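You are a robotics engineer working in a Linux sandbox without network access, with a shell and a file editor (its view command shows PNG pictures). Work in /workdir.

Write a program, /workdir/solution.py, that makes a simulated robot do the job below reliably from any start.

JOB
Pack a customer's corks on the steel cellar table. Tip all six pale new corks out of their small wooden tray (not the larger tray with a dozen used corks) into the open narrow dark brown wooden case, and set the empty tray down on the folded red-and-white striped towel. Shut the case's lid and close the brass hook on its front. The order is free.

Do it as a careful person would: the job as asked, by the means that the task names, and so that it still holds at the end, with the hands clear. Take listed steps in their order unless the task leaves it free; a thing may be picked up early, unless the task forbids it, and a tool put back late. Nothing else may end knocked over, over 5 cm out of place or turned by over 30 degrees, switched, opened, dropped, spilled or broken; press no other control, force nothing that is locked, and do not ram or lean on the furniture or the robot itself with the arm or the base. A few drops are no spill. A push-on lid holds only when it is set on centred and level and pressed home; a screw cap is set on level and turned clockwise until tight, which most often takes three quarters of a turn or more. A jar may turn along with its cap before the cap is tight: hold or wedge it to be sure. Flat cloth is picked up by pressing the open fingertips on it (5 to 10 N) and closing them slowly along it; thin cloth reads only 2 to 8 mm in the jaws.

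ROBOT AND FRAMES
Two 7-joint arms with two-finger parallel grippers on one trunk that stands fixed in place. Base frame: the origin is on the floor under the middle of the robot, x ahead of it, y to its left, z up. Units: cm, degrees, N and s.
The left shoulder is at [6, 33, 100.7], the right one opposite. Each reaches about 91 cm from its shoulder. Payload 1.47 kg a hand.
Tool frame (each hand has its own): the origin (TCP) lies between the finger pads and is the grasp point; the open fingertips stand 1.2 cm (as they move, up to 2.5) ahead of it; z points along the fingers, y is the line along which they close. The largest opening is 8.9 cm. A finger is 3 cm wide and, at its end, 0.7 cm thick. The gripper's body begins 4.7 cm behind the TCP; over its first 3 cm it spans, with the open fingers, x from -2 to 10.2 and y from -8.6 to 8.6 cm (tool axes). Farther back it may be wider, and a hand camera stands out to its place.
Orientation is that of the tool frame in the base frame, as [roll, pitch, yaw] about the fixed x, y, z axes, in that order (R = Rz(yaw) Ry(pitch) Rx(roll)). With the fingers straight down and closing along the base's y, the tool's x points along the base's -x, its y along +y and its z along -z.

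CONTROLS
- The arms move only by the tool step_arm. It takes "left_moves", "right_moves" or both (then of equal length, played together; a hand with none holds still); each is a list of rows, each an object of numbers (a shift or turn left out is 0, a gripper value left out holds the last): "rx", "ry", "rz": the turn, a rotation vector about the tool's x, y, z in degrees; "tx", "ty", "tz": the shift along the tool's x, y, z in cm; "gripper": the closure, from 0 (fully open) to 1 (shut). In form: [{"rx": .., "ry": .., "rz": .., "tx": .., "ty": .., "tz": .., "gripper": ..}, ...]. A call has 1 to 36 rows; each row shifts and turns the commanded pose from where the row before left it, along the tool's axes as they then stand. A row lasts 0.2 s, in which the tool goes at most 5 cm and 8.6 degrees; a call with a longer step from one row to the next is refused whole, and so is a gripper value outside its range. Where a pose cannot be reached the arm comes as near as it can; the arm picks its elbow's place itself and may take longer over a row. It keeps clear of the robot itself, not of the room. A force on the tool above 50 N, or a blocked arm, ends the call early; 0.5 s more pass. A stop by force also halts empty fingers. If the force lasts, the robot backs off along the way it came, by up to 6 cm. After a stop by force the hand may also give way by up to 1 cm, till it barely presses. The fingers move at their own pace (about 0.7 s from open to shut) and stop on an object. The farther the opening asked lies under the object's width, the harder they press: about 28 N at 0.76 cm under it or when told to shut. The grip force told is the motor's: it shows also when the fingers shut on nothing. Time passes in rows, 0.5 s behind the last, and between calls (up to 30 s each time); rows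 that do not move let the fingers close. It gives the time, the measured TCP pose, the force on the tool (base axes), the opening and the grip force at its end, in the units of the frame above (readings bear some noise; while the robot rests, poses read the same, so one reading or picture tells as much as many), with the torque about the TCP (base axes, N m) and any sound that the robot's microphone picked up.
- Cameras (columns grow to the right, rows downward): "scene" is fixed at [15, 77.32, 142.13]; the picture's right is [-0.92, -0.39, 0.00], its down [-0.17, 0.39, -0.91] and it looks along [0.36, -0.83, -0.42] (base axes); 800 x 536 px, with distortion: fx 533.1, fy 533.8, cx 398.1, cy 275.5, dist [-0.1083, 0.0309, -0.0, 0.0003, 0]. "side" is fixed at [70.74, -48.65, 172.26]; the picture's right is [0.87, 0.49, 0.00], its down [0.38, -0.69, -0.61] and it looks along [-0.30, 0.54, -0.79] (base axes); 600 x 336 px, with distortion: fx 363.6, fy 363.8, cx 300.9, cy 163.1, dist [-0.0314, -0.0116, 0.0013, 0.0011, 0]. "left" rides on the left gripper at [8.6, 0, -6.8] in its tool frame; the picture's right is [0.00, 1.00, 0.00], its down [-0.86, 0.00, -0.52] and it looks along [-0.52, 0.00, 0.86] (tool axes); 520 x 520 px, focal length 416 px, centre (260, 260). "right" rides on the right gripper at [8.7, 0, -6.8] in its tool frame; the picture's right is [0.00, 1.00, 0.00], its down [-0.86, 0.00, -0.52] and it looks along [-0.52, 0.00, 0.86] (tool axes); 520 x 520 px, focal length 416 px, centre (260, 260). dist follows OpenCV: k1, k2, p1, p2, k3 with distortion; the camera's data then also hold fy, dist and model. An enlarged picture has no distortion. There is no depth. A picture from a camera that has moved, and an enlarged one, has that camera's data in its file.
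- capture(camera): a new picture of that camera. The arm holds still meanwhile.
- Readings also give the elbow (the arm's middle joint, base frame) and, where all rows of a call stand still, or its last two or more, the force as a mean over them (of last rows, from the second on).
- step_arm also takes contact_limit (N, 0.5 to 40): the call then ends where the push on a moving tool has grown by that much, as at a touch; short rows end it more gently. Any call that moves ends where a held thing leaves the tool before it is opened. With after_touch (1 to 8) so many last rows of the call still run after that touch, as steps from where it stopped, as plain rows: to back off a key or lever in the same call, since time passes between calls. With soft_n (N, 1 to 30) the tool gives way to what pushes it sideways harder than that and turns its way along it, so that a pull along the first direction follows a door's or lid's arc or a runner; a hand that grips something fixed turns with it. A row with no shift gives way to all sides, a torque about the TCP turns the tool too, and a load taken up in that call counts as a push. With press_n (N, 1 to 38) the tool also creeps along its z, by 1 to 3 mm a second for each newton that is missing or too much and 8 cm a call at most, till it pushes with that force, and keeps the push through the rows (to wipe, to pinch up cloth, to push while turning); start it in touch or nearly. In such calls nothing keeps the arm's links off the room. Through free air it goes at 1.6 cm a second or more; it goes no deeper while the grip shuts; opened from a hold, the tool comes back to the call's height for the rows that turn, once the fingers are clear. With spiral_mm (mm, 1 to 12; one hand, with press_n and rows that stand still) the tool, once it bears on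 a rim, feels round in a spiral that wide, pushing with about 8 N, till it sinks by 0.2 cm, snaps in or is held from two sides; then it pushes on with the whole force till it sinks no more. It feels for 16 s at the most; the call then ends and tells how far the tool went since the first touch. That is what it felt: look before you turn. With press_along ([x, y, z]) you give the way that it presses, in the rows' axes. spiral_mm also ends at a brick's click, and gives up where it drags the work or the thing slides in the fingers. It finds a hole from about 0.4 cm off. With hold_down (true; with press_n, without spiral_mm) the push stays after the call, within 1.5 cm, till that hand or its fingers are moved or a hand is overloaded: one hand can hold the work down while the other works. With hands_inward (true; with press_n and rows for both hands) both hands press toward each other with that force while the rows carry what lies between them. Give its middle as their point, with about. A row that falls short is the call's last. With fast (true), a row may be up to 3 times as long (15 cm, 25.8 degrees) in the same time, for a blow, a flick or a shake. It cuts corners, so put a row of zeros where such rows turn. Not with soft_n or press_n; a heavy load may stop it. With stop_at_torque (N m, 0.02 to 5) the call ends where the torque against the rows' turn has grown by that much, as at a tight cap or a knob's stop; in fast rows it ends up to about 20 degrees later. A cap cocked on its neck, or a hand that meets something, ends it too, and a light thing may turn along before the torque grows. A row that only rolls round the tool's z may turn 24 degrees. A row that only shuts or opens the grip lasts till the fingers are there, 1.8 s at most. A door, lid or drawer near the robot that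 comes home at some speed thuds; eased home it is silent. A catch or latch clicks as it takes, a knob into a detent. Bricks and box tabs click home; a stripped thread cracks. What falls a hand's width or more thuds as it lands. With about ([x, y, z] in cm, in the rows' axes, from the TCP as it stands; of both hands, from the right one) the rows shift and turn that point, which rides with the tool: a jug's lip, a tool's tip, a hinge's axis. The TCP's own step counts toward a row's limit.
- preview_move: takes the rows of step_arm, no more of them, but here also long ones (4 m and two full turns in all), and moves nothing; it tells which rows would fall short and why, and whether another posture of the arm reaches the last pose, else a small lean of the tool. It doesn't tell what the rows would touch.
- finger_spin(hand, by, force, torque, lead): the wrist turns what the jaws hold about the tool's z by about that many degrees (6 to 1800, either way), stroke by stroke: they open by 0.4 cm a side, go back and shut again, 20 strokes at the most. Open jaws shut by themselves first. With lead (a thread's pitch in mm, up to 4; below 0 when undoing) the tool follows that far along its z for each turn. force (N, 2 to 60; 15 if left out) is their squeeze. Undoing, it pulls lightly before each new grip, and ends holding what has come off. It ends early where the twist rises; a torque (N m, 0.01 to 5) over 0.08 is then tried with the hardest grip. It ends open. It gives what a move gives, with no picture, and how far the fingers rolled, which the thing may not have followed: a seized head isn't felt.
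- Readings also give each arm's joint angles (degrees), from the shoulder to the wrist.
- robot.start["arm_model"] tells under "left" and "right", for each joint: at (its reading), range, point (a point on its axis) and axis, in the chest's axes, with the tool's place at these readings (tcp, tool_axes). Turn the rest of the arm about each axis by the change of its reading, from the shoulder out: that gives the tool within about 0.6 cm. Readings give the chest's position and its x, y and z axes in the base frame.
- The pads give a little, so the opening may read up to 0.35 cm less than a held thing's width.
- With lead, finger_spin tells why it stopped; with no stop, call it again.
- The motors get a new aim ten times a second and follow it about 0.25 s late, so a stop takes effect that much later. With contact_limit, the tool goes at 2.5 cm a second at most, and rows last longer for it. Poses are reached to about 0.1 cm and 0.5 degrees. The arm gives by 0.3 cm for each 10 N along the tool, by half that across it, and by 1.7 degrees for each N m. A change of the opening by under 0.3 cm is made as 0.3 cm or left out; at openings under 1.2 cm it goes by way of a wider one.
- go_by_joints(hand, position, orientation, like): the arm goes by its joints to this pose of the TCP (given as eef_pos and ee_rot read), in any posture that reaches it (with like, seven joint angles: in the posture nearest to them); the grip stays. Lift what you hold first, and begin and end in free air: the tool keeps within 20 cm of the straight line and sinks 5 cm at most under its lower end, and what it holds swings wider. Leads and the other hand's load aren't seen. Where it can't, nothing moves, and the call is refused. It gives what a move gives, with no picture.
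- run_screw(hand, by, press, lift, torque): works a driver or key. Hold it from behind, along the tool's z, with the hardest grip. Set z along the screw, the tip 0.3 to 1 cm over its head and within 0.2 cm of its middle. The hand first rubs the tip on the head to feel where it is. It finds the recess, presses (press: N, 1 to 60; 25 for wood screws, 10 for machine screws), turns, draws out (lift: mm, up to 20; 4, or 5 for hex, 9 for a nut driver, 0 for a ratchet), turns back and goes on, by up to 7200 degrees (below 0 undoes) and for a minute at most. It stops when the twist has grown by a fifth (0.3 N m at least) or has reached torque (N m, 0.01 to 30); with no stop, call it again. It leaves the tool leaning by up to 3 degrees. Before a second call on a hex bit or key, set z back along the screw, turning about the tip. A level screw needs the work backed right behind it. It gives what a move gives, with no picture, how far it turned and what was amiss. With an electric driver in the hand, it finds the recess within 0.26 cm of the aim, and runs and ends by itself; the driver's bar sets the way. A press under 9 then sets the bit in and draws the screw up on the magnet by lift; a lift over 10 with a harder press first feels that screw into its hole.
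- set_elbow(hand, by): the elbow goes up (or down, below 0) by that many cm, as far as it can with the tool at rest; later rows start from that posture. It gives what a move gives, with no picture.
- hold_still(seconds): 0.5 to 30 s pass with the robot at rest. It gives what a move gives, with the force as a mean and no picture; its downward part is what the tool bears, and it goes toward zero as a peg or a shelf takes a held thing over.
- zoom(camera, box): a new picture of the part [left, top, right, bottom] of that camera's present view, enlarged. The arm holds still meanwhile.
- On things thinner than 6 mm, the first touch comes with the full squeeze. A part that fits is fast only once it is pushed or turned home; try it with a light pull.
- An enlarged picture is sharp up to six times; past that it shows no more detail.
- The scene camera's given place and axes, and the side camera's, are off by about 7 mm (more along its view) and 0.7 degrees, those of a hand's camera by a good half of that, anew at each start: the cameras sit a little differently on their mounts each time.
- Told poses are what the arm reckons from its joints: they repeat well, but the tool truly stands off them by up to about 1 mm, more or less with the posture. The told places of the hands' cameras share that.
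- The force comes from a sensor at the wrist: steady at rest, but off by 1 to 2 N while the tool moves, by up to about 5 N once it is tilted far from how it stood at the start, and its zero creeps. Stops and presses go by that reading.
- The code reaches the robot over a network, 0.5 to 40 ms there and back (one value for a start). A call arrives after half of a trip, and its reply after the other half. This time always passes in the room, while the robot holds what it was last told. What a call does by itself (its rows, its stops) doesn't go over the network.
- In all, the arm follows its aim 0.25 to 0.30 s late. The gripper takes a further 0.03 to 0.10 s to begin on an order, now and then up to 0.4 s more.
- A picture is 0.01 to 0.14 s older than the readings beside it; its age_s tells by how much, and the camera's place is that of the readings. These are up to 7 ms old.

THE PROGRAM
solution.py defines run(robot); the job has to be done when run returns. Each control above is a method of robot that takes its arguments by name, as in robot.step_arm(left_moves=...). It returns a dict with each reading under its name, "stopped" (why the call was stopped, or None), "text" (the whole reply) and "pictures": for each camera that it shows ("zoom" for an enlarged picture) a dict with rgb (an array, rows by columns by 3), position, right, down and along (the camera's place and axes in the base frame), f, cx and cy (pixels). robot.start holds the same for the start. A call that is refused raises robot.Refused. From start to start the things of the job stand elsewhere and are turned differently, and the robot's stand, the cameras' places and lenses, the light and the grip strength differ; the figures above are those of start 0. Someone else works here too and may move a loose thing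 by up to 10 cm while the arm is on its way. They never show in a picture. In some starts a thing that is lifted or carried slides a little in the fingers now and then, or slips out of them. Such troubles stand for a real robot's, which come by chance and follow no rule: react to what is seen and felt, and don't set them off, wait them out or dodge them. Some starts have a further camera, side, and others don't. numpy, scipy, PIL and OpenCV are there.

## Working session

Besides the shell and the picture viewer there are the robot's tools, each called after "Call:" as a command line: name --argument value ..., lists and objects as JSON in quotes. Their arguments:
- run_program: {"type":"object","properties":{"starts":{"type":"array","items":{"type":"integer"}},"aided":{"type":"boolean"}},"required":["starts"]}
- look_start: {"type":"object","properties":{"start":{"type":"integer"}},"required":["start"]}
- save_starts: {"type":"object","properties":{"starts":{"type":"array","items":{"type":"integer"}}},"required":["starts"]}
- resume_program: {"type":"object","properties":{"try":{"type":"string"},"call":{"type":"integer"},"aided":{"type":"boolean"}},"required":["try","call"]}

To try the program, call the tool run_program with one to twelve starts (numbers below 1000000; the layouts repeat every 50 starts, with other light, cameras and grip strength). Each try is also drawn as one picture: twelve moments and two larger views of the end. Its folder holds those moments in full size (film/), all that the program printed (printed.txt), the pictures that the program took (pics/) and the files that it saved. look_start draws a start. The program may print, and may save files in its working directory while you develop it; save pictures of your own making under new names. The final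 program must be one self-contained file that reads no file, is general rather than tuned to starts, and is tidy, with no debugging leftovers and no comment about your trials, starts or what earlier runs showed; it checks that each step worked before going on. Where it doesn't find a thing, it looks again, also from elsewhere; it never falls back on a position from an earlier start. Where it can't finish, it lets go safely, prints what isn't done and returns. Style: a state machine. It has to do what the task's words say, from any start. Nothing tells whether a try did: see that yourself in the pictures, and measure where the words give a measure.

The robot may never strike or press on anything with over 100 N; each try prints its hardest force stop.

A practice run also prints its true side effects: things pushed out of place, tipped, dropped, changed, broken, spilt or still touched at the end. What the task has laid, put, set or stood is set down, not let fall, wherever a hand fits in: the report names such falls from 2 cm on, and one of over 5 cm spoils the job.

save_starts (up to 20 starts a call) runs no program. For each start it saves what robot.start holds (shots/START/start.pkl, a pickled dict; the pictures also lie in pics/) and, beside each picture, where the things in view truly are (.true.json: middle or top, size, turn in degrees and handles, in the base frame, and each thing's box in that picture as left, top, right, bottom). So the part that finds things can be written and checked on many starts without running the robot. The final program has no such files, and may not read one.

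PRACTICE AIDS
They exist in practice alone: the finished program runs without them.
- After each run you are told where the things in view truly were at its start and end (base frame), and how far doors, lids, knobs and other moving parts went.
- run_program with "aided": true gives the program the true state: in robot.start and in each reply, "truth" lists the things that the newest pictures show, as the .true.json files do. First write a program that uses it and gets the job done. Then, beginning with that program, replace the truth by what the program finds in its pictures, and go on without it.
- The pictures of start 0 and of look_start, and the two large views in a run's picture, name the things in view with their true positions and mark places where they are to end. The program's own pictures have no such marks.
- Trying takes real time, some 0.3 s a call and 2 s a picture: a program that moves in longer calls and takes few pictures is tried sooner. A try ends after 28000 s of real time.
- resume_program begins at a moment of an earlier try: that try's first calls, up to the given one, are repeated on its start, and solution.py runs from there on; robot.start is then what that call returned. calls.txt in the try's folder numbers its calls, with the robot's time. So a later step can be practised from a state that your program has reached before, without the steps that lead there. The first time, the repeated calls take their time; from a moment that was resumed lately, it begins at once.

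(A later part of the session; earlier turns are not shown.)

```bash
cd /workdir && sed -n 420,900p solution.py
```

```text
    def edges(eye):
        lines = np.vstack([silhouette(block, eye, rounding) for block in blocks])
        beside = lines[:, :3] - 0.3 * lines[:, 6:]
        return lines[~np.any([block.crossed(eye, beside, 9) for block in blocks + others], 0)]

    return Shape(edges, contrast)


def case_shape(angle=LID_OPEN):
    blocks = case_blocks(angle)
    return joint_shape(blocks[:2], blocks[2:], DARK)


def tray_edges(eye):
    edges = [silhouette(TRAY, eye)]
    for quarter in range(4):
        wall = turn(z=90 * quarter)
        out, half = (7.5, 5.5) if quarter % 2 else (6.5, 6.5)
        edges.append(moved(wall, segment((out - WALL, -half, 2.2), (out - WALL, half, 2.2), X)))
        if place(inv(wall), eye)[0] > out:
            edges.append(moved(wall, segment((out, -half, 2.2), (out, half, 2.2), -X)))
    return np.vstack(edges)


def cork_edges(eye):
    """The silhouette of a cork whose length lies along x."""
    radius, half = CORK_WIDTH / 2, CORK_LENGTH / 2
    toward = np.degrees(np.arctan2(eye[2], eye[1]))
    edges = [moved(turn(x=toward + side), segment((0.3 - half, radius, 0), (half - 0.3, radius, 0), -Y))
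             for side in (-88, 88)]
    for end, angle in grid((-1, 1), range(0, 360, 20)):
        outward = np.array([0, cos(angle), sin(angle)])
        point = end * half * X + radius * outward
        if (eye - point) @ outward * (eye - point)[0] * end < 0:
            edges.append(np.r_[point, np.cross(X, outward), -point])
    return np.vstack(edges)


TRAY_SHAPE, CORK_SHAPE = Shape(tray_edges, PALE), Shape(cork_edges, PALE)


# ---------------------------------------------------------------- finding the things

NOTHING = Match(None, 0, 0)


def best_of(matches):
    return max([NOTHING, *matches], key=lambda match: (match.quality - 0.35) * min(match.seen, 0.8))


def sure(match):
    return match.quality > 0.42 and match.seen > 0.15


def discounted(match, support):
    """A match marked down where other evidence, from 0 to 1, does not support it."""
    return match._replace(quality=match.quality * smooth(support))


def ring(half_x, half_y, height):
    points = grid(np.linspace(-half_x, half_x, 7), np.linspace(-half_y, half_y, 7), [height])
    return points[(np.abs(points[:, :2]) > [half_x - 0.01, half_y - 0.01]).any(1)]


def share(view, likeness, points):
    """How much of a colour there is at those of the points that the view shows."""
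    points = points[view.shows(points)]
    return sample(likeness, view.project(points)).mean() if len(points) else 0.0


def spread_over(view, colour, attitudes, spacing):
    """Some poses, repeated all over those parts of the table where a view shows a colour."""
    middle = np.mean(attitudes, 0)[:3, 3]
    places = grid(np.arange(25, 95, spacing), np.arange(-65, 55, spacing), [0])
    pixels = view.project(places + middle)
    places = places[view.frames(pixels) & (sample(cv2.dilate(view.likeness(colour), np.ones((31, 31))), pixels) > 0.5)]
    poses = np.tile(attitudes, (len(places), 1, 1, 1))
    poses[..., :3, 3] += places[:, None]
    return poses.reshape(-1, 4, 4)


def fit_case(view, guess, angle, spread=0.5):
    return fit([(view, case_shape(angle))], guess, spread * ON_TABLE)


def find_case(view, angle):
    poses = spread_over(view, BROWN, [shift(z=TABLE) @ turn(z=yaw) for yaw in range(-40, 41, 10)], 1.3)
    if not len(poses):
        return NOTHING
    lid = place(hinge(angle), grid((-10, -6, -2), (-11, -4, 4, 11), [0.8]))
    inside = np.vstack([grid((-4.5, 0, 4.5), (-11.3, -6, 6, 11.3), (1, 6.5)), lid])
    around = case_shape(angle).edges(view.eye - poses[:, :3, 3].mean(0))[::6]
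    brown = view.likeness(BROWN)
    guesses = candidates(view, 1.25 * brown - 0.25, inside, around[:, :3] - 1.5 * around[:, 6:], poses, count=6)
    matches = [fit_case(view, guess, angle, 1.5) for guess in guesses]
    return best_of(discounted(match, share(view, brown, place(match.pose, inside)) / 0.75) for match in matches)


def lid_angle(view, case):
    """The lid's angle and the match of the case that together fit the picture best."""
    angles = (0, 5, 10, 17, 25, 40, 60, 80, 95, LID_OPEN)
    matches = [fit([(view, case_shape(angle))], case, 0.5 * ON_TABLE, search=3) for angle in angles]
    return max(zip(angles, matches), key=lambda pair: pair[1].quality)


def hook_closed(view, case):
    shape = joint_shape([HOOK_ARM, HOOK_HEAD], [], BRASS, 0.05)
    match = fit([(view, shape)], case @ hook_pivot(0), (0.08, 0.08, 0.05, 6, 0, 0))
    return match.quality > 0.55 and abs(difference(case, match.pose)[3]) < 6


def fit_tray(view, guess, spread=0.6):
    """Fit a tray that stands on something; it is taken as level where it nearly is."""
    match = fit([(view, TRAY_SHAPE)], guess, spread * (ON_TABLE + OFF_LEVEL), search=8)
    x, y, z = match.pose[:3, 3]
    support = min(SUPPORTS, key=lambda height: abs(height - z))
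    if abs(z - support) < 0.85 and slope(match.pose) < 3.5:
        level = shift(x, y, support) @ turn(z=heading(match.pose))
        return fit([(view, TRAY_SHAPE)], level, 0.3 * ON_TABLE, search=3)
    return match


def as_small_tray(view, match):
    """Mark a match down unless it is wood inside, ends at its walls and holds no wine-stained corks."""
    wood = view.likeness(WOOD)
    floor = place(match.pose, grid(np.arange(-5, 5.1, 0.3), np.arange(-6, 6.1, 0.3), [2]))
    contrast = share(view, wood, floor) - share(view, wood, place(match.pose, ring(8, 9, 1.5)))
    stained = share(view, view.likeness(WINE), floor) > 0.003
    return discounted(match, 0 if stained else contrast / 0.5)


def find_tray(view, poses, spread, count):
    guesses = candidates(view, view.likeness(WOOD), ring(5.6, 6.6, 2), ring(8, 9, 1.5), poses, count)
    rough = best_of(as_small_tray(view, fit([(view, TRAY_SHAPE)], guess, spread)) for guess in guesses)
    return rough if rough is NOTHING else as_small_tray(view, fit_tray(view, rough.pose, 0.4))


def find_level_tray(view, height):
    poses = spread_over(view, WOOD, [shift(z=height) @ turn(z=yaw) for yaw in range(0, 180, 10)], 1.0)
    return find_tray(view, poses, 1.2 * ON_TABLE, count=4)


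def find_leaning_tray(view, case):
    """Look for a tray that has one edge down and leans on the case."""
    attitudes = [shift(z=TABLE + 0.5 + 7 * sin(tilt)) @ turn(z=yaw) @ turn(y=tilt) @ turn(z=edge)
                 for yaw, tilt, edge in grid(range(0, 360, 15), (28, 48), (0, 90))]
    poses = spread_over(view, WOOD, attitudes, 1.0)
    return find_tray(view, poses[BODY.at(case).distance(poses[:, :3, 3]) < 9], ON_TABLE + 1.5 * OFF_LEVEL, count=12)


def plan_view(view, likeness, plane, half_x, half_y, cell):
    """A colour as it lies on the plane of a frame: the points, its likeness there, and which are seen."""
    rows, columns = np.arange(-half_x, half_x + 0.01, cell), np.arange(-half_y, half_y + 0.01, cell)
    points = place(plane, grid(rows, columns, [0]))
    seen = np.float32(view.shows(points)).reshape(len(rows), len(columns))
    points = points.reshape(seen.shape + (3,))
    return points, sample(likeness, view.project(points)) * seen, seen


def stencil(length, width, angle, cell, size):
    """A turned rectangle in the middle of a square plan of cells."""
    cells = grid(*[np.arange(-size, size + 1) * cell] * 2)
    margin = (np.array([length, width]) / 2 - np.abs(cells @ turn(z=angle)[:2, :2])).min(1)
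    return np.float32(np.clip(margin / cell + 0.5, 0, 1)).reshape(2 * size + 1, -1)


def correlate(plan, kernel):
    return cv2.filter2D(plan, -1, kernel, borderType=cv2.BORDER_CONSTANT)


def find_towel(view):
    cell, best, best_score = 0.4, NOTHING, 0
    points, red, seen = plan_view(view, view.likeness(RED), shift(60, 5, TOWEL_TOP - 0.6), 40, 55, cell)
    evidence = (cv2.morphologyEx(red, cv2.MORPH_CLOSE, np.ones((7, 7))) - 0.2) * seen
    for angle in range(0, 90, 3):
        square = cv2.GaussianBlur(stencil(15, 15, angle, cell, 30), (0, 0), 2) * (cell / 15) ** 2
        scores = correlate(evidence, square)
        spot = np.unravel_index(scores.argmax(), scores.shape)
        if scores[spot] > best_score:
            best_score, shown = scores[spot], correlate(seen, square)[spot]
            best = Match(shift(*points[spot]) @ turn(z=angle), best_score / max(shown, 0.25), shown)
    return best


def corks_in_plan(points, cork, seen, cell):
    """Poses of the corks, lying or standing, that best cover the cork-coloured parts of a plan."""
    size = int(3 / cell)
    attitudes = [turn(z=angle) for angle in range(0, 180, 15)] + [turn(y=90)]
    stencils = [stencil(CORK_LENGTH, CORK_WIDTH, angle, cell, size) for angle in range(0, 180, 15)]
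    stencils.append(stencil(CORK_WIDTH, CORK_WIDTH, 0, cell, size))

    def best_spot(others):
        taken = np.zeros(np.add(cork.shape, 2 * size), np.float32)
        for kind, row, column in others:
            taken[row:row + 2 * size + 1, column:column + 2 * size + 1] += cv2.dilate(stencils[kind], np.ones((3, 3)))
        evidence = cork * (taken[size:-size, size:-size] < 0.5) - (seen - cork) - 0.02
        gains = np.array([correlate(evidence, kernel) for kernel in stencils]) * cell ** 2
        return np.unravel_index(gains.argmax(), gains.shape), gains.max()

    spots = []
    while len(spots) < CORKS:
        spot, gain = best_spot(spots)
        if gain < 2:
            break
        spots.append(spot)
        for index in range(len(spots)):
            spots[index] = best_spot(spots[:index] + spots[index + 1:])[0]
    return [shift(*points[row, column]) @ attitudes[kind] for kind, row, column in spots]


def count_corks(view, case):
    """How many corks can be told apart inside the case; some may lie under others."""
    walls = [Box((-5.5, -4.8), (-12.5, 12.5), (0, RIM)), Box((-5.5, 5.5), (11.8, 12.5), (0, RIM)),
             Box((-5.5, 5.5), (-12.5, -11.8), (0, RIM))]
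    view = view.behind([wall.at(case) for wall in walls])
    plan = plan_view(view, view.likeness(WOOD, SHADED_CORK), case @ shift(z=2.2), 5.2, 12.2, 0.2)
    return len(corks_in_plan(*plan, 0.2))


def fit_cork(view, guess):
    """Fit a cork that lies or stands near a guess, marked down unless it is pale and has steel round it."""
    x, y = guess[:2, 3]
    lying = shift(x, y, TABLE + CORK_WIDTH / 2) @ turn(z=heading(guess))
    standing = shift(x, y, TABLE + CORK_LENGTH / 2) @ turn(y=90)
    match = best_of([fit([(view, CORK_SHAPE)], lying, (0.5, 0.5, 0, 0, 0, 15)),
                     fit([(view, CORK_SHAPE)], standing, (0, 0.8, 0.8, 0, 0, 0))])
    if match is NOTHING:
        return match
    body = place(match.pose, grid(np.linspace(-2, 2, 9), *[np.linspace(-0.7, 0.7, 4)] * 2))
    around = place(shift(*match.pose[:2, 3], TABLE), ring(4, 4, 0.5))
    pale, on_steel = share(view, view.likeness(WOOD), body), share(view, view.likeness(STEEL), around)
    return discounted(match, min(pale / 0.9, on_steel / 0.4, match.seen / 0.9))


def find_strays(view, case):
    """Matches of the new corks that lie on the table round the case."""
    view = view.behind([block.at(case) for block in case_blocks()])
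    points, cork, seen = plan_view(view, view.likeness(WOOD), case @ shift(-6, -4, CORK_WIDTH / 2), 19, 39, 0.3)
    _, labels, sizes, _ = cv2.connectedComponentsWithStats(np.uint8(cork > 0.5))
    cork *= sizes[labels, cv2.CC_STAT_AREA] * 0.3 ** 2 < 70
    return [fit_cork(view, guess) for guess in corks_in_plan(points, cork, seen, 0.3)]


# ---------------------------------------------------------------- tool poses and paths

DOWN = turn(x=180)                      # fingers down, camera on the far side
INWARD = turn(z=180) @ DOWN             # fingers down, camera on the robot's side
SLANTED = turn(y=-45) @ DOWN            # fingers down and ahead, camera above them
PINCH_WIDTH = 1.6
CORK_PLAY = 1.3                         # how much wider than a cork the fingers open for it
CORK_APPROACH = 20                      # how far the hand feels its way to a cork
LID_BACK = 10                           # how far back the open lid leans, along the case's x
RAKE_Y = 14.6                           # where the shut fingertips just pass the case's end
FRONT_LIMIT = 4.8                       # how near to the open lid the tray may come, along the case's x
PASSING_Y = 22                          # where a carried tray clears the case's left end
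PERCH_Y = -6.5                          # where the case's front and end walls bear the tray
HAND_POINTS = np.vstack([block.points() for block in HAND + [Box((-1.6, 1.6), (-2.2, 2.2), (-4.7, 2.4))]])
TRAY_POINTS = TRAY.points()
CorkGrip = namedtuple("CorkGrip", "cork tool width opening")


def eased(path, count):
    return [path(share) for share in smooth(np.arange(1, count + 1) / count)]


def levelled(tray):
    return shift(*tray[:3, 3]) @ turn(z=heading(tray @ turn(z=90)) - 90)


def half_extents(tray):
    return np.abs(tray[:2, :2]) @ TRAY.extents[:2, 1]


def pinch(quarter, along, lean, side):
    """The tool in the tray's frame, astride a wall; side +1 or -1 says which way along it the camera stands."""
    wall = turn(z=90 * quarter) @ shift(x=WALL / 2 - TRAY.extents[quarter % 2, 1])
    tips = shift(0, along, WALL + 0.08 + 1.6 * abs(sin(lean)))
    return wall @ tips @ turn(x=side * lean) @ turn(z=90 * side) @ DOWN @ shift(z=-fingertip(PINCH_WIDTH))


def on_short_wall(grip):
    return abs(grip[1, 1]) > 0.7


def wall_facing(tray, inward):
    """The wall from which the way into the tray is nearest to a direction."""
    return max(range(4), key=lambda quarter: (tray @ turn(z=90 * quarter))[:3, 0] @ inward)


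def gaps_in_wall(quarter):
    """Places along a wall, first those between the standing corks."""
    return (0, -1.2, 1.2) if quarter % 2 else (-2.25, 2.25, 0, -4.6)


def room(tray, grip):
    """How far a held tray, given in the case's frame, and the hand are from the case."""
    return clearance(np.vstack([place(tray, TRAY_POINTS), place(tray @ grip, HAND_POINTS)]), case_blocks())


def free_way(tool, margin, length=8, hand=HAND_POINTS, others=()):
    """Whether the hand can come along its fingers to a pose in the case's frame, clear of the case and the table."""
    points = np.vstack([place(tool @ shift(z=-back), hand) for back in range(0, length + 1, 4)])
    return clearance(points, [*case_blocks(), *others]) > margin and points[:, 2].min() > 0.1


def surroundings(cork):
    """Where other things may stand beyond a cork, behind the lid and far to the right, in the case's frame."""
    x, y = cork[:2, 3]
    return [Box((max(LID_BACK + 2.5, x + 5.5), 70), (-70, 70), (0, 35)),
            Box((-30, 70), (-70, min(-33, y - 5.5)), (0, 15))]


def cork_grip(cork, lean, spin, skew, short):
    """A grip by a cork's sides or ends; it may be askew, and the fingertips may stop short of the middle."""
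    length = CORK_WIDTH if abs(cork[2, 0]) > 0.7 else CORK_LENGTH
    width, across = (length, CORK_WIDTH) if spin % 180 else (CORK_WIDTH, length)
    facing = shift(*cork[:2, 3], TABLE) @ turn(z=heading(cork @ turn(z=90)) + 90 + spin + skew)
    tips = facing @ shift(-short * np.sign(lean) * cos(lean) ** 2, 0, 0.45 + 1.6 * abs(sin(lean)))
    tool = tips @ turn(y=-lean) @ DOWN @ shift(z=-fingertip(width))
    return CorkGrip(cork, tool, width, width * cos(skew) + across * abs(sin(skew)) + CORK_PLAY)


def cork_grips(wanted, corks, open_place):
    """Ways to grip a cork on the table, the best first.

    The fingers should keep clear of the other corks, and the hand should lean toward an open place. Flat, askew and
    short grips come last; they are for corks that lie close to something.
    """
    ways = []
    options = grid((0, -15, -30, 20, 40, 50, 58), (0, 90, 180, 270), (0, -9, 9, -18, 18), (0, 0.9))
    for cork, (lean, spin, skew, short) in itertools.product(wanted, options):
        grip = cork_grip(cork, lean, spin, skew, short)
        jaws = [block.at(grip.tool) for block in fingers(grip.opening)]
        gaps = [clearance(place(other, np.outer((-1.2, 0, 1.2), X)), jaws) for other in corks if other is not cork]
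        awkward = 0.6 * max(0, lean - 40) + 0.4 * abs(skew) + 10 * short
        ways.append((apart(grip.tool @ shift(z=-10), open_place) + awkward - 12 * min([1.5, *gaps]), grip))
    return [grip for _, grip in sorted(ways, key=lambda way: way[0])]


def raking(x, y):
    """The shut fingers in the case's frame with a tip's edge low beside the case; the nearer, the more askew."""
    yaw = np.interp(abs(y), (RAKE_Y, RAKE_Y + 6), (46, 0))
    return shift(x, y, 1.0) @ turn(z=-yaw * np.sign(y)) @ turn(y=-52) @ DOWN @ shift(1.4, 0, -2.5)


def drawing(grip, length):
    """The shut fingers, leaning as for a grip, with a tip's edge on the cork once it is drawn so far their way."""
    back = grip.tool[:2, 2] / -norm(grip.tool[:2, 2])
    edge = place(grip.tool, (-1.5 * np.sign(grip.tool[2, 0]), 0, 2.5))
    return shift(*grip.cork[:2, 3] + length * back, TABLE + 2) @ shift(*-edge) @ grip.tool


def low_path(tray, grip, front=FRONT_LIMIT):
    """Tray poses just above the table, round the lid to beside the case, in the case's frame."""
    (x, y), half = tray[:2, 3], half_extents(tray)
    if y > -12.5 and x < 8:
        return [tray]

    def beside(ahead):
        poses = [shift(ahead, -14.4 - half[1] - aside - y) @ tray for aside in np.arange(0, 6, 0.25)]
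        free = (pose for pose in poses if all(room(shift(x=step) @ pose, grip) > 1.5 for step in (-1.5, 0, 1.5)))
        return next(free, poses[-1])

    way = min(0, front - half[0] - x)
    return subdivided([tray, *map(beside, np.linspace(0, way, 1 + int(np.ceil(-way / 2))))], 2, 8)


def path_over_case(start, spin):
    """Tray poses up from beside the case and over its end, turning by spin degrees, in the case's frame."""
    x, y, z = start[:3, 3]
    height = RIM + 3

    def over(share):
        turned = turn(z=heading(start) + spin * np.clip((share - 0.25) / 0.75, 0, 1))
        front = FRONT_LIMIT - half_extents(turned)[0]
        middle = np.interp(share, (0, 0.25), (x, front)), np.interp(share, (0, 0.55), (y, PERCH_Y)), height
        return shift(*middle) @ turned

    return eased(lambda share: shift(z=(height - z) * share) @ start, 5) + eased(over, 14 + int(abs(spin) / 7))


def pouring(tilt):
    """The tray in the case's frame, tipped over a long wall that stays just above the opening.

    Till the tray stands on edge that wall is near the front and central, as tumbling corks fly a little; only then
    does the tray swing to the left, so that the hand passes the lid.
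    """
    swing = smooth((tilt - 95) / 9)
    yaw = 2 + 22 * smooth((tilt - 45) / 50) + 5 * swing
    turned = turn(z=yaw) @ turn(x=11 * smooth((tilt - 60) / 35)) @ turn(y=tilt)
    lowest = place(turned, grid([0], (-7.5, 7.5), (-2.2, 0)))[:, 2].min()
    lip = shift(-3.3 + 4 * sin(yaw), -0.7 + 4.7 * swing, RIM + 0.8 - lowest)
    return lip @ turned @ shift(-6.5, 0, -2.2)


LID_SECTION = np.vstack([Box(block.extents[0], (-7.5, -7.5), block.extents[2]).points(0.1) for block in (LID, TAB)])


def fork(angle, extra=0.0):
    """The tool in the case's frame, and its opening, with the lid's tab loosely between the fingers."""
    pitch = np.interp(angle, (0, 60, LID_OPEN), (50, 53, 55))
    depth = np.interp(angle, (0, 15, 50, 78, LID_OPEN), (1.3, 1.4, 2.6, 2.9, 3.6))
    tab = shift(*place(hinge(angle), (-13, -7.5, 1.1))) @ turn(y=pitch - 90) @ turn(z=90) @ DOWN
    section = place(inv(tab) @ hinge(angle), LID_SECTION)
    between = section[section[:, 2] < depth + 0.2, 1]
    opening = min(8.8, np.ptp(between) + 0.6 + extra)
    return tab @ shift(0, between.max() + 0.3 + (extra - opening) / 2, depth - fingertip(opening)), opening


def pushing_hook(angle):
    """The shut fingers in the case's frame, with a tip's edge against the hook's arm."""
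    touch = place(hook_pivot(angle), (-0.35, 1.6, 4.3)) + (0, 0.62, -0.85)
    return shift(*touch) @ SLANTED @ shift(-1.6, 0, -2.5)


# ---------------------------------------------------------------- the arms

ROW = "tx", "ty", "tz", "rx", "ry", "rz"
SAFE_HEIGHT = TABLE + 26
ARM_LENGTH = 64                         # from the shoulder to the middle of the wrist
EASY_POSTURE = [15, -15, 0, 95, 0, 100, -165]   # the elbow in the arm's upright plane, free to come forward
WRIST_BACK, WRIST_ASIDE = 24.7, 7.6     # where that middle lies from the TCP, along the tool and across it


class Setback(Exception):
    """A step did not work out; the job goes on from a fresh look."""


class FellShort(Setback):
    """An arm did not get to where it was sent."""


def closure(opening):
    return float(np.clip(1 - opening / FULL_WIDTH, 0, 1))


class Arm:
    def __init__(self, robot, readings, side):
        self.robot, self.readings, self.side = robot, readings, side
        self.sign = 1 if side == "left" else -1
        self.shoulder = np.array([6, 33 * self.sign, 100.7])
        self.midway = turn(z=-90 * self.sign) @ DOWN
        self.mount, self.white = np.eye(4), None
        self.grip = None                # the tool's pose in the frame of the thing that it holds
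        self.held = None                # the width of the part between its fingers

    @property
    def pose(self):
        axes = Rotation.from_euler("xyz", self.readings[self.side + "_ee_rot"], degrees=True).as_matrix()
        return frame(axes, self.readings[self.side + "_eef_pos"])

    @property
    def width(self):
        return self.readings[self.side + "_width"]

    @property
    def load(self):
        return self.pose @ inv(self.grip)

    def blocks(self):
        return [block.at(self.pose) for block in HAND + fingers(self.width)]

    def grips(self, width):
        return -0.3 - 0.1 * width < self.width - width < 0.5

    def can_reach(self, pose):
        x, y, z = place(inv(pose), self.shoulder)
        return np.hypot(np.hypot(x, y) - WRIST_ASIDE, z + WRIST_BACK) < ARM_LENGTH

    def near(self, pose):
        """The pose, drawn back toward the robot as far as the arm's length asks."""
        return next(filter(self.can_reach, (shift(x=-back) @ pose for back in np.arange(0, 30, 0.25))), pose)

    def raised(self, pose):
        return self.near(shift(z=max(0, SAFE_HEIGHT - pose[2, 3])) @ pose)

    def play(self, rows, **limits):
        """Run rows; tells whether a touch ended them."""
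        for first in range(0, len(rows), 36):
            reply = self.robot.step_arm(**{self.side + "_moves": rows[first:first + 36]}, **limits)
            self.readings.update(reply)
```

```bash
cd /workdir && sed -n 900,1230p solution.py
```

```text
            self.readings.update(reply)
            if self.grip is not None and not self.grips(self.held):
                self.grip = self.held = None
                raise Setback(f"the {self.side} hand lost its hold")
            if reply["stopped"] and not limits:
                raise Setback(f"the {self.side} arm was stopped: {reply['stopped']}")
            if reply["stopped"]:
                return True
        return False

    def rows(self, poses, step, swing):
        way = [self.pose, *subdivided([self.pose, *poses], step, swing)]
        return [dict(zip(ROW, difference(start, end).tolist())) for start, end in zip(way, way[1:])]

    def at(self, pose):
        miss = difference(self.pose, pose)
        return norm(miss[:3]) < 0.8 and norm(miss[3:]) < 4

    def move(self, *poses, step=4.5, swing=8, opening=None):
        rows = self.rows(poses, step, swing)
        if opening is not None:
            rows[0]["gripper"] = closure(opening)
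        self.play(rows)
        if not self.at(poses[-1]) and norm(difference(self.pose, poses[-1])[:3]) < 2.5:
            self.play(self.rows(poses[-1:], 1, 3))
        if not self.at(poses[-1]):
            raise FellShort(f"the {self.side} arm fell short of its aim")

    def rise(self, height, **options):
        self.move(self.near(shift(z=height) @ self.pose), **options)

    def feel(self, pose, force, step=1.0):
        """Go gently toward a pose; tells whether something was touched."""
        return self.play(self.rows([pose], step, 8), contact_limit=force)

    def travel(self, pose, opening=None):
        """Go near a pose over the top of everything, turning the wrist the way that it can go."""
        start, end = self.raised(self.pose), self.raised(pose)
        way = [start, end]
        if norm(difference(start, end)[3:]) > 125:
            way.insert(1, shift(*(start + end)[:3, 3] / 2) @ self.midway)
        self.move(*map(self.near, subdivided([self.pose, *way, self.near(pose)], 4, 7.5)), opening=opening)

    def look_out(self, x, y, z, opening=FULL_WIDTH):
        """Go to a place on this arm's side from where its camera overlooks the table, and unwind the joints."""
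        yaw = np.clip(1.6 * (y - 24), 0, 35)
        pose = self.near(shift(x, y * self.sign, z) @ turn(x=-10 * self.sign) @ turn(z=yaw * self.sign) @ INWARD)
        with contextlib.suppress(FellShort):
            self.travel(pose, opening)
        shoulder_turn, _, arm_twist, *_ = self.readings[self.side + "_joint angles"]
        if not self.at(pose) or z > SAFE_HEIGHT and abs(shoulder_turn - arm_twist - EASY_POSTURE[0]) > 45:
            angles = Rotation.from_matrix(pose[:3, :3]).as_euler("xyz", degrees=True)
            self.readings.update(self.robot.go_by_joints(
                hand=self.side, position=pose[:3, 3].tolist(), orientation=angles.tolist(), like=EASY_POSTURE))

    def set_opening(self, opening):
        self.grip = self.held = None
        self.play([{"gripper": closure(opening)}])

    def picture(self):
        return self.robot.capture(camera=self.side)["pictures"][self.side]


# ---------------------------------------------------------------- the job

PATIENCE = 7                            # visits to one state before the job is given up
POURED, PLACED = "tip the corks into the case", "set the tray down on the towel"
SHUT, HOOKED = "shut the lid", "close the hook"
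TAKING_PLACES = 2.05, 3.2, 0.9          # along the tray's near wall
LOOKOUTS = (42, 24, 120), (54, 30, 124), (32, 24, 124), (46, 34, 132)
ASIDE = 42, 36, 126                     # where a hand waits while the other works in the middle


class Job:
    """A state machine: each state is a method that does one step, checks it and names the next state."""

    def __init__(self, robot):
        readings = dict(robot.start)
        self.left, self.right = Arm(robot, readings, "left"), Arm(robot, readings, "right")
        self.arms = self.right, self.left
        self.case = self.tray = self.towel = None
        self.tray_seen = 0              # the share of the tray's outline that its last picture showed
        self.lid, self.lids = LID_OPEN, [LID_OPEN]
        self.misses = 0                 # grasps in a row that got nothing
        self.spots, self.lost = [], []  # where corks may lie on the table, and those that cannot be got
        self.counted = 0                # how many corks were told apart in the case
        self.upset = False              # whether anything has gone wrong
        self.to_do = {POURED, PLACED, SHUT, HOOKED}
        self.troubles = Setback, robot.Refused, np.linalg.LinAlgError

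    def work(self):
        state, visits = self.calibrate, Counter()
        while state and visits[state] < PATIENCE:
            visits[state] += 1
            try:
                state = state()
            except self.troubles as trouble:
                print(f"{state.__name__}: {trouble}")
                state = self.recover
        try:
            self.clear_hands()
        except self.troubles as trouble:
            print(f"The hands could not be cleared: {trouble}")
        for goal in (POURED, PLACED, SHUT, HOOKED):
            if goal in self.to_do:
                print(f"Not done: {goal}")
            elif goal == POURED and self.counted < CORKS:
                print(f"Not confirmed: {goal} ({self.counted} told apart in the case, none found outside it)")
            else:
                print(f"Done: {goal}")

    # ------------------------------------------------------------ looking

    def look(self, arm):
        picture = arm.picture()
        other = self.left if arm is self.right else self.right
        blinds = [block.at(arm.pose) for block in fingers(arm.width)] + other.blocks()
        return View(picture, camera_pose(picture) @ arm.mount, arm.white, blinds)

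    def look_out(self, lookout):
        for arm in sorted(self.arms, key=lambda arm: arm.sign * arm.pose[1, 3]):
            arm.look_out(*lookout)
        return [self.look(arm) for arm in self.arms]

    def past_tray(self, view):
        """The same view for things that the tray may hide."""
        held = [arm.load for arm in self.arms if arm.held == WALL]
        return view.behind([LOADED_TRAY.at(pose) for pose in held or [self.tray] if pose is not None])

    def see_case(self, *views):
        """Find the case, first where it was; once the lid has been touched, it may be open or shut."""
        sights = list(itertools.product(map(self.past_tray, views), self.lids))
        options = [(fit_case(view, self.case, lid), lid) for view, lid in sights if self.case is not None]
        if not any(match.quality > 0.6 and match.seen > 0.35 for match, _ in options):
            found = [(find_case(view, lid), lid) for view, lid in sights]
            options += [(match, lid) for match, lid in found if match.seen > 0.35]
        options = [(match, lid) for match, lid in options if sure(match)]
        if options:
            match, self.lid = max(options, key=lambda option: option[0].quality + 0.1 * option[0].seen)
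            self.case = match.pose
        return bool(options)

    def see_tray(self, *views, heights=SUPPORTS):
        matches = [find_level_tray(view, height) for view in views for height in heights]
        if self.tray is not None:
            matches += [as_small_tray(view, fit_tray(view, self.tray)) for view in views]
        if best_of(matches).quality < 0.62 and self.upset and self.case is not None:
            matches += [find_leaning_tray(view, self.case) for view in views]
        match = best_of(matches)
        if sure(match):
            self.tray, self.tray_seen = match.pose, match.seen
        return sure(match)

    def see_towel(self, *views):
        match = best_of(find_towel(self.past_tray(view)) for view in views)
        if sure(match) and (self.towel is None or match.seen > 0.8 or apart(match.pose, self.towel) > 2.5):
            self.towel = shift(*match.pose[:3, 3])
        return sure(match)

    def still_there(self, view, name, shape):
        """Refine the pose of the case or tray from close by; tells whether it is where it was."""
        pose = getattr(self, name)
        match = fit([(view, shape)], pose, 0.25 * ON_TABLE)
        if not sure(match) or apart(match.pose, pose) > 0.9:
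            return False
        setattr(self, name, match.pose)
        return True

    def see_load(self, view, arm):
        """Find how the tray lies in the fingers by now; a view of a part of it only tells of a clear slide."""
        spread = IN_FINGERS[[1, 0, 2, 4, 3, 5]] if on_short_wall(arm.grip) else IN_FINGERS
        match = fit([(view, TRAY_SHAPE)], arm.load, spread, search=9)
        slide = norm(place(match.pose, TRAY_POINTS) - place(arm.load, TRAY_POINTS), axis=1).max()
        if sure(match) and (match.seen > 0.55 or slide > 1.2):
            arm.grip = inv(match.pose) @ arm.pose

    def watch_case(self, arm):
        view = self.look(arm)
        if not self.see_case(view):
            raise Setback("the case is not in sight")
        return view

    # ------------------------------------------------------------ states

    def calibrate(self):
        """Find how each hand camera sits on its mount, from the fingers in its picture."""
        for arm in self.arms:
            for lookout in LOOKOUTS:
                arm.look_out(*lookout, opening=0)
                shut = arm.picture(), arm.pose
                arm.set_opening(FULL_WIDTH)
                wide = arm.picture(), arm.pose
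                arm.white = white_of(wide[0]["rgb"])
                match = camera_mount([wide, shut], arm.white)
                if match.quality > 0.6:
                    arm.mount = match.pose
                    break
        return self.survey

    def survey(self):
        """Look over the table, from further places if need be, and choose the next step."""
        missing = {"case": self.see_case}
        if PLACED in self.to_do:
            self.tray = None
            missing = {"tray": self.see_tray, **missing}
        if self.towel is None:
            missing["towel"] = self.see_towel
        for lookout in LOOKOUTS:
            views = self.look_out(lookout)
            missing = {name: see for name, see in missing.items() if not see(*views)}
            if not missing:
                return self.next_step()
        print("Not found:", ", ".join(missing))
        return None

    def close_in_on_tray(self):
        """A tray seen in part may be misjudged: look again with it in the middle of the picture."""
        x, y = self.tray[:2, 3]
        arm = self.left if y > 0 else self.right
        arm.look_out(x - 12, abs(y) + 7, 120)
        if not self.see_tray(self.look(arm)):
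            raise Setback("the tray is not in sight")
        arm.look_out(*LOOKOUTS[0])

    def next_step(self):
        if PLACED not in self.to_do:
            return self.count if self.lid else self.hook
        if self.tray_seen < 0.85:
            self.close_in_on_tray()
        tray = inv(self.case) @ self.tray
        if tray[1, 3] > 12:
            return self.take
        return self.steady if tray[2, 3] > RIM - 1 and abs(tray[0, 0]) > cos(20) else self.pick

    def recover(self):
        self.upset = True
        self.clear_hands()
        return self.calibrate if self.left.white is None else self.survey

    def clear_hands(self):
        for arm in self.arms:
            if arm.grip is not None:
                self.let_go(arm)
        for arm in self.arms:
            if arm.pose[2, 3] < SAFE_HEIGHT - 1:
                if arm.width < PINCH_WIDTH - 0.3:
                    arm.set_opening(PINCH_WIDTH)
                back = arm.pose @ shift(z=-5)
                arm.move(arm.near(back), arm.raised(back), step=2.5)

    def let_go(self, arm):
        """Lower what the hand holds till it stands on something, then open the fingers."""
        if arm.held == WALL and slope(arm.load) > 20:
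            arm.move(shift(z=2) @ levelled(arm.load) @ arm.grip, swing=4)
        arm.feel(shift(z=TABLE - 1 - arm.load[2, 3]) @ arm.pose, force=3, step=0.4)
        if arm.held == WALL:
            self.tray = arm.load
        arm.set_opening(arm.held + 1)

    def close_on(self, arm, thing, grip, width):
        """Slide the fingers round a part of a thing and shut them; back out if they do not get it."""
        target, opening = thing @ grip, arm.width
        arm.feel(target, force=4)
        if norm(difference(arm.pose, target)[:3]) < 0.6:
            arm.set_opening(0)
            if arm.grips(width):
                arm.grip, arm.held, self.misses = inv(thing) @ arm.pose, width, 0
                return True
            arm.set_opening(opening)
        arm.move(arm.near(arm.pose @ shift(z=-4)), step=2)
        self.misses += 1
        return False

    def pinch_from_above(self, grips):
        """Take the tray with the right hand; grips() lists the ways to do so for where the tray is by then."""
        arm, high = self.right, True
        for _ in range(8):
            skipped = max(0, self.misses - 1)
            grip, planned = self.free_grip(arm, grips(), skipped), self.tray
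            above = shift(z=13) @ planned @ grip @ shift(y=3)
            (arm.travel if high else arm.move)(arm.near(above), opening=PINCH_WIDTH)
            high = False
            if not self.see_tray(self.look(arm), heights=[planned[2, 3]]):
                raise Setback("the tray is no longer where it was")
            if apart(self.tray, planned) > 2 or abs(self.tray[:3, 0] @ planned[:3, 0]) < cos(10):
                continue
            grip = self.free_grip(arm, grips(), skipped)
            if self.misses and slope(self.tray) < 10:
                self.brush_corks(arm, grip)
            arm.move(self.tray @ grip @ shift(z=-5), step=3)
            if self.still_there(self.look(arm), "tray", TRAY_SHAPE):
                arm.move(self.tray @ grip @ shift(z=-3.5))
                if self.close_on(arm, self.tray, grip, WALL):
                    return
        raise Setback("the tray's wall could not be gripped")

    def brush_corks(self, arm, grip):
        """Pass the fingertips inward just over the wall, to push away corks that lie where they are to go."""
        over, inward = self.tray @ shift(z=1.85) @ grip, np.sign(inv(grip)[1, 3])
        outside = over @ shift(y=-2.5 * inward)
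        arm.move(shift(z=3.5) @ outside, step=3)
        if not arm.feel(outside, force=3):
            arm.feel(over @ shift(y=0.8 * inward), force=3, step=0.5)
        arm.move(over, step=1)

    def free_grip(self, arm, grips, skipped):
        """Of the grips on the tray for which the arm has room and reach, the first after so many."""
        tray = inv(self.case) @ self.tray
        margin = 1 if tray[2, 3] < 1 else 0.4
        in_reach = (grip for grip in grips if arm.can_reach(self.tray @ grip @ shift(z=-5)))
        free = list(itertools.islice((grip for grip in in_reach if free_way(tray @ grip, margin)), skipped + 1))
        if not free:
            raise Setback("the hand cannot get at the tray")
        return free[skipped % len(free)]

    def pinches(self, inward, leans):
        """The right hand's grips on the wall from which the tray lies in a direction of the case's frame."""
        wall = wall_facing(inv(self.case) @ self.tray, inward)
        return [pinch(wall, along, lean, 1) for lean in leans for along in gaps_in_wall(wall)]

    def pick(self):
        """Pinch the tray's near wall with the right hand while the left one looks at the case."""
        aside = max(13, (inv(self.case) @ self.tray)[1, 3] + 28)
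        self.left.travel(self.case @ shift(-14, aside, 32) @ INWARD, opening=FULL_WIDTH)
        leans = (0, 15, 30) if slope(self.tray) < 15 else (0,)
        self.pinch_from_above(lambda: self.pinches(X, leans) + self.pinches(Y, (0, -20, -40)))
        self.watch_case(self.left)
        return self.carry

    def carry(self):
        """Bring the tray low to the case, then up, and rest it on the rim, where the left hand can get at it."""
```

```bash
cd /workdir && sed -n 1230,1520p solution.py
```

```text
        """Bring the tray low to the case, then up, and rest it on the rim, where the left hand can get at it."""
        arm, grip = self.right, self.right.grip
        cramped = grip[2, 0] > sin(5)
        arm.rise(1.8 if slope(arm.load) < 15 else TABLE + RIM + 3 - arm.load[2, 3], step=1.5)
        low = low_path(levelled(inv(self.case) @ arm.load), grip, FRONT_LIMIT + 3 * cramped)
        if cramped:
            arm.move(*(self.case @ pose @ grip for pose in low))
            self.let_go(arm)
            arm.move(arm.pose @ shift(z=-5), step=2)
            return self.pick
        spared = np.clip(heading(self.case) - 5, 0, 15) * on_short_wall(grip)
        spin = 90 * on_short_wall(grip) - spared - heading(low[-1] @ grip @ turn(z=90))
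        path = low + path_over_case(low[-1], spin)
        arm.move(*(arm.near(self.case @ pose @ grip) for pose in path), swing=6)
        self.see_load(self.watch_case(self.left), arm)
        arm.move(arm.near(self.case @ path[-1] @ arm.grip), step=2, swing=4)
        arm.feel(shift(z=-3.6) @ arm.pose, force=4, step=0.5)
        self.tray = shift(z=TABLE + RIM - arm.load[2, 3]) @ arm.load
        if on_short_wall(grip) and arm.load[2, 3] < TABLE + RIM + 0.7:
            return self.take
        arm.set_opening(PINCH_WIDTH)
        arm.rise(6, step=2)
        return self.steady

    def steady(self):
        """Hold the tray on the rim by its right wall."""
        self.pinch_from_above(lambda: self.pinches(Y, (0, -12, -24)))
        return self.take

    def take(self):
        """Pinch the tray's near long wall with the left hand, slanting in from the left."""
        arm = self.left
        for attempt in range(4):
            self.tray = self.tray @ turn(z=180 * (self.tray[:3, 0] @ self.case[:3, 0] < 0))
            grips = [pinch(0, along, lean, -1) for lean, along in grid((62, 35, 10), TAKING_PLACES)]
            grip = self.free_grip(arm, grips, self.misses)
            far = shift(z=6) @ self.tray @ grip @ shift(0, -2.5, -9)
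            (arm.move if attempt else arm.travel)(far, opening=PINCH_WIDTH)
            match = fit_tray(self.look(arm), self.tray)
            if not sure(match):
                break
            self.tray = match.pose
            arm.move(self.tray @ grip @ shift(z=-4), step=2)
            if not self.still_there(self.look(arm), "tray", TRAY_SHAPE):
                continue
            arm.move(self.tray @ grip @ shift(z=-3.5))
            if self.close_on(arm, self.tray, grip, WALL):
                if self.right.grip is not None:
                    self.right.set_opening(PINCH_WIDTH)
                    self.right.rise(6, step=2)
                return self.pour if POURED in self.to_do else self.set_down
        raise Setback("the left hand could not take the tray")

    def pour(self):
        """Tip the tray over the case; the right camera first sees how it lies in the fingers."""
        arm = self.left

        def tip(*tilts):
            arm.move(*(self.case @ pouring(tilt) @ arm.grip for tilt in tilts))

        self.right.travel(self.case @ shift(-8, -14, 28) @ turn(z=35) @ SLANTED, opening=FULL_WIDTH)
        arm.rise(1.2, step=0.6)
        self.see_load(self.look(arm), arm)
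        lifted = shift(z=TABLE + RIM + 2.5 - arm.load[2, 3]) @ arm.pose
        arm.move(lifted, self.case @ pouring(15) @ arm.grip, step=1.8, swing=4)
        self.see_load(self.watch_case(self.right), arm)
        tip(*np.arange(15, 61, 2.5))
        tip(*np.arange(62.5, 96, 2.5))
        tip(*np.arange(96.25, 116, 1.25))
        self.to_do.remove(POURED)
        tip(*range(110, 59, -5))
        arm.move(self.case @ shift(-3, 6, RIM + 2.5) @ arm.grip)
        return self.set_down

    def set_down(self):
        """Look at the towel from beside the held tray, lower the tray onto it and see that it stands there."""
        arm = self.left

        def past_case(pose, x, y, z):
            """The tool with the tray near a pose, but far enough to the left to pass the case."""
            spot = (inv(self.case) @ pose)[:2, 3] + (x, y)
            return self.case @ shift(spot[0], max(spot[1], PASSING_Y), z) @ arm.grip

        height = max(arm.load[2, 3] - TABLE + 1, 7)
        arm.move(shift(z=TABLE + height - arm.load[2, 3]) @ arm.pose, past_case(arm.load, 0, 0, height), step=3.5)
        for x, y in ((11, 0), (20, 3), (11, 10)):
            arm.move(arm.near(past_case(self.towel, x, y, 7)), step=3.5)
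            view = self.look(arm)
            self.see_load(view, arm)
            if self.see_towel(view):
                break
        spot = shift(*(inv(self.case) @ self.towel)[:2, 3], 4.2)
        while room(spot, arm.grip) < 1.4:
            spot = shift(y=0.2) @ spot
        arm.move(past_case(self.towel, 0, 0, 5.5), self.case @ spot @ arm.grip, step=2.5)
        self.let_go(arm)
        arm.move(arm.pose @ shift(z=-5), step=1.5)
        arm.rise(14, opening=FULL_WIDTH)
        if not self.tray_on_towel():
            raise Setback("the tray does not stand on the towel")
        self.to_do.remove(PLACED)
        return self.count

    def tray_on_towel(self):
        view = self.look(self.left)
        level = self.see_tray(view, heights=[TOWEL_TOP]) and abs(self.tray[2, 3] - TOWEL_TOP) < 0.1
        return level and apart(self.tray, self.towel) < 4

    def count(self):
        """See that the corks are in the case."""
        self.right.travel(self.case @ shift(-5, -3, 26) @ turn(z=15) @ SLANTED, opening=FULL_WIDTH)
        view = self.look(self.right)
        self.see_case(view)
        self.counted = count_corks(view, self.case)
        return self.search if self.counted < CORKS or self.upset else self.shut

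    def search(self):
        """Look over the table for places where a cork may have gone astray."""
        self.spots = []
        for lookout in LOOKOUTS[:4 if self.upset else 2]:
            for view in self.look_out(lookout):
                matches = find_strays(self.past_tray(view), self.case)
                self.note_spots(match.pose for match in matches if match.quality > 0.25)
        return self.gather if self.spots else self.shut

    def note_spots(self, poses):
        for pose in poses:
            if all(apart(pose, spot) > 2 for spot in self.spots + self.lost):
                self.spots.append(pose)

    def gather(self):
        """See each of those places from close by, and put the corks that are there in the case."""
        failed, fetched, rakes = [], 0, 0
        for _ in range(5 * CORKS):
            if not self.spots:
                break
            spot = self.spots[0]
            arm, other = (self.left, self.right) if (inv(self.case) @ spot)[1, 3] > 4 else self.arms
            other.look_out(*ASIDE)
            arm.look_out(*LOOKOUTS[0])
            corks = self.corks_in_sight(arm, spot)
            near = [cork for cork in corks if apart(cork, spot) < 6 and all(apart(cork, it) > 2 for it in self.lost)]
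            self.spots = [it for it in self.spots if apart(it, spot) > 6]
            grip = self.fresh_grip(arm, near, corks, failed)
            if grip is None and near and rakes < CORKS and self.rake(arm, near[0]):
                rakes += 1
            elif grip is None:
                self.lost += near
            elif self.fetch_cork(arm, grip, arm.sign * (7 - 2.8 * (fetched % CORKS))):
                corks = [it for it in corks if it is not grip.cork]
                fetched += 1
            else:
                failed.append(grip)
                self.single_out(arm, grip)
            self.note_spots(corks)
        if self.lost or self.spots:
            self.to_do.add(POURED)
        self.left.look_out(*ASIDE)
        self.right.look_out(*LOOKOUTS[0])
        return self.count if fetched else self.shut

    def corks_in_sight(self, arm, spot):
        """The corks round a place on which two pictures agree; what lies below the table seems to move."""
        earlier, corks = [], []
        for back, aside in ((11, 8), (5, 4), (8, -6)):
            arm.look_out(spot[0, 3] - back, arm.sign * spot[1, 3] + aside, TABLE + 24)
            matches = [it for it in find_strays(self.past_tray(self.look(arm)), self.case) if it.quality > 0.25]
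            pairs = [pair for pair in itertools.product(matches, earlier) if apart(pair[0].pose, pair[1].pose) < 1.2]
            corks += filter(sure, map(best_of, pairs))
            earlier += matches
        poses = [match.pose for match in sorted(corks, key=lambda match: -match.quality)]
        return [pose for index, pose in enumerate(poses) if all(apart(pose, it) > 1.8 for it in poses[:index])]

    def fresh_grip(self, arm, wanted, corks, failed):
        """The best grip on one of the wanted corks that the hand can make and that has not failed yet."""
        for grip in cork_grips(wanted, corks, self.case @ shift(-12, 12 * arm.sign)):
            tried = [difference(grip.tool, it.tool) for it in failed if apart(it.cork, grip.cork) < 1]
            if len(tried) < 4 and all(norm(step[3:]) > 12 for step in tried) and self.handy(arm, grip):
                return grip
        return None

    def handy(self, arm, grip):
        """Whether a hand has the reach and the room for a grip on a cork, with its camera not turned outward."""
        if arm.sign * grip.tool[1, 0] > 0.3 or not arm.can_reach(grip.tool @ shift(z=-5)):
            return False
        cork, tool, tray = (inv(self.case) @ pose for pose in (grip.cork, grip.tool, self.tray))
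        hand = np.vstack([block.points() for block in HAND + fingers(grip.opening)])
        return free_way(tool, 0.1, CORK_APPROACH, hand, [TRAY.at(tray), *surroundings(cork)])

    def fetch_cork(self, arm, grip, along):
        """Put a cork in the case, at a place along it; tells whether the fingers got it."""
        above = arm.near(grip.tool @ shift(z=-CORK_APPROACH))
        arm.travel(above, opening=grip.opening)
        got = self.close_on(arm, grip.cork, inv(grip.cork) @ grip.tool, grip.width)
        arm.move(above, step=3)
        if got:
            inside = self.case @ shift(-0.5, along, RIM + 0.5) @ SLANTED
            arm.travel(inside @ shift(z=-12))
            arm.feel(inside, force=3)
            arm.set_opening(grip.width + CORK_PLAY)
            arm.move(inside @ shift(z=-12))
        return got

    def drag(self, arm, start, end, retreat):
        """Feel for a cork with the shut fingertips and draw it along the table under a light press."""
        arm.travel(start @ retreat, opening=0)
        arm.feel(start, force=3)
        above = arm.pose[2, 3] - start[2, 3]
        if above < 3:
            arm.play(arm.rows([shift(z=above) @ end], 0.26, 8), press_n=3, press_along=(-start[2, :3]).tolist())
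        arm.move(arm.near(arm.pose @ retreat), step=3)

    def rake(self, arm, cork):
        """Draw a cork forward from beside the lid, where there is no room to grip it; tells whether it lay there."""
        x, y = (inv(self.case) @ cork)[:2, 3]
        if not (0 < x < LID_BACK and 12.5 < arm.sign * y < 26):
            return False
        y = arm.sign * max(arm.sign * y, RAKE_Y)
        behind = self.case @ raking(min(x + 3, LID_BACK), y)
        self.drag(arm, behind, self.case @ raking(1, y), shift(*CORK_APPROACH * behind[2, :3]))
        self.note_spots([self.case @ shift(-1, y)])
        return True

    def single_out(self, arm, grip):
        """Draw a cork whose sides the fingers did not get at from between its neighbours, toward the case."""
        if grip.width != CORK_WIDTH or slope(grip.tool) > 170:
            return
        start = drawing(grip, 0)
        for end in (drawing(grip, length) for length in (5, 4, 3, 2)):
            if apart(end, self.case) < apart(start, self.case) and free_way(inv(self.case) @ end, 0.5, CORK_APPROACH):
                self.drag(arm, start, end, shift(z=-CORK_APPROACH))
                return

    def shut(self):
        """Lead the lid down by its tab, which lies loosely between the fingers."""
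        arm = self.right
        pose, opening = fork(self.lid, extra=1.5)
        arm.travel(self.case @ pose @ shift(z=-12), opening=opening)
        if not self.still_there(self.past_tray(self.look(arm)), "case", case_shape(self.lid)):
            raise Setback("the case is no longer where it was")
        self.lids = [LID_OPEN, 0]
        arm.move(self.case @ pose, step=1.5)
        for angles in (np.arange(self.lid, 12, -3), np.arange(min(self.lid, 12), -1.1, -0.75)):
            forks = [fork(max(angle, 0)) for angle in angles]
            poses = [self.case @ shift(z=0.2 * min(angle, 0)) @ pose for angle, (pose, _) in zip(angles, forks)]
            rows = arm.rows(poses, 5, 8.5)
            arm.play([dict(row, gripper=closure(opening)) for row, (_, opening) in zip(rows, forks)])
        arm.move(shift(-1.5, 0, 0.5) @ arm.pose, shift(-3, 0, 8) @ arm.pose, step=1.5)
        return self.hook

    def inspect_front(self):
        """Look at the case's front; tells whether the lid is down and the hook closed."""
        self.right.move(self.case @ shift(-6, -1, 12) @ pushing_hook(8), opening=FULL_WIDTH)
        view = self.past_tray(self.look(self.right))
        angle, match = lid_angle(view, self.case)
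        if not sure(match) or apart(match.pose, self.case) > 1.5:
            raise Setback("the case is no longer where it was")
        self.case, self.lid = match.pose, angle if angle > 5 else 0
        return self.lid == 0, hook_closed(view, self.case)

    def hook(self):
        """Push the hook over its pin with the shut fingers."""
        arm = self.right
        shut, hooked = self.inspect_front()
        if not shut:
            return self.shut
        self.to_do.discard(SHUT)
        if hooked:
            self.to_do.discard(HOOKED)
            return None
        arm.move(self.case @ shift(-3, -1, 5) @ pushing_hook(82), step=3, opening=0)
        if not self.still_there(self.past_tray(self.look(arm)), "case", case_shape(0)):
            raise Setback("the case is no longer where it was")
        arm.move(self.case @ shift(x=-2.5) @ pushing_hook(82), self.case @ pushing_hook(82), step=1.2)
        arm.move(*(self.case @ pushing_hook(angle) for angle in np.linspace(80, -7, 23)))
        arm.move(self.case @ pushing_hook(8), self.case @ shift(-5, -1, 5) @ pushing_hook(8), step=1.5)
        return self.hook


def run(robot):
    Job(robot).work()
```

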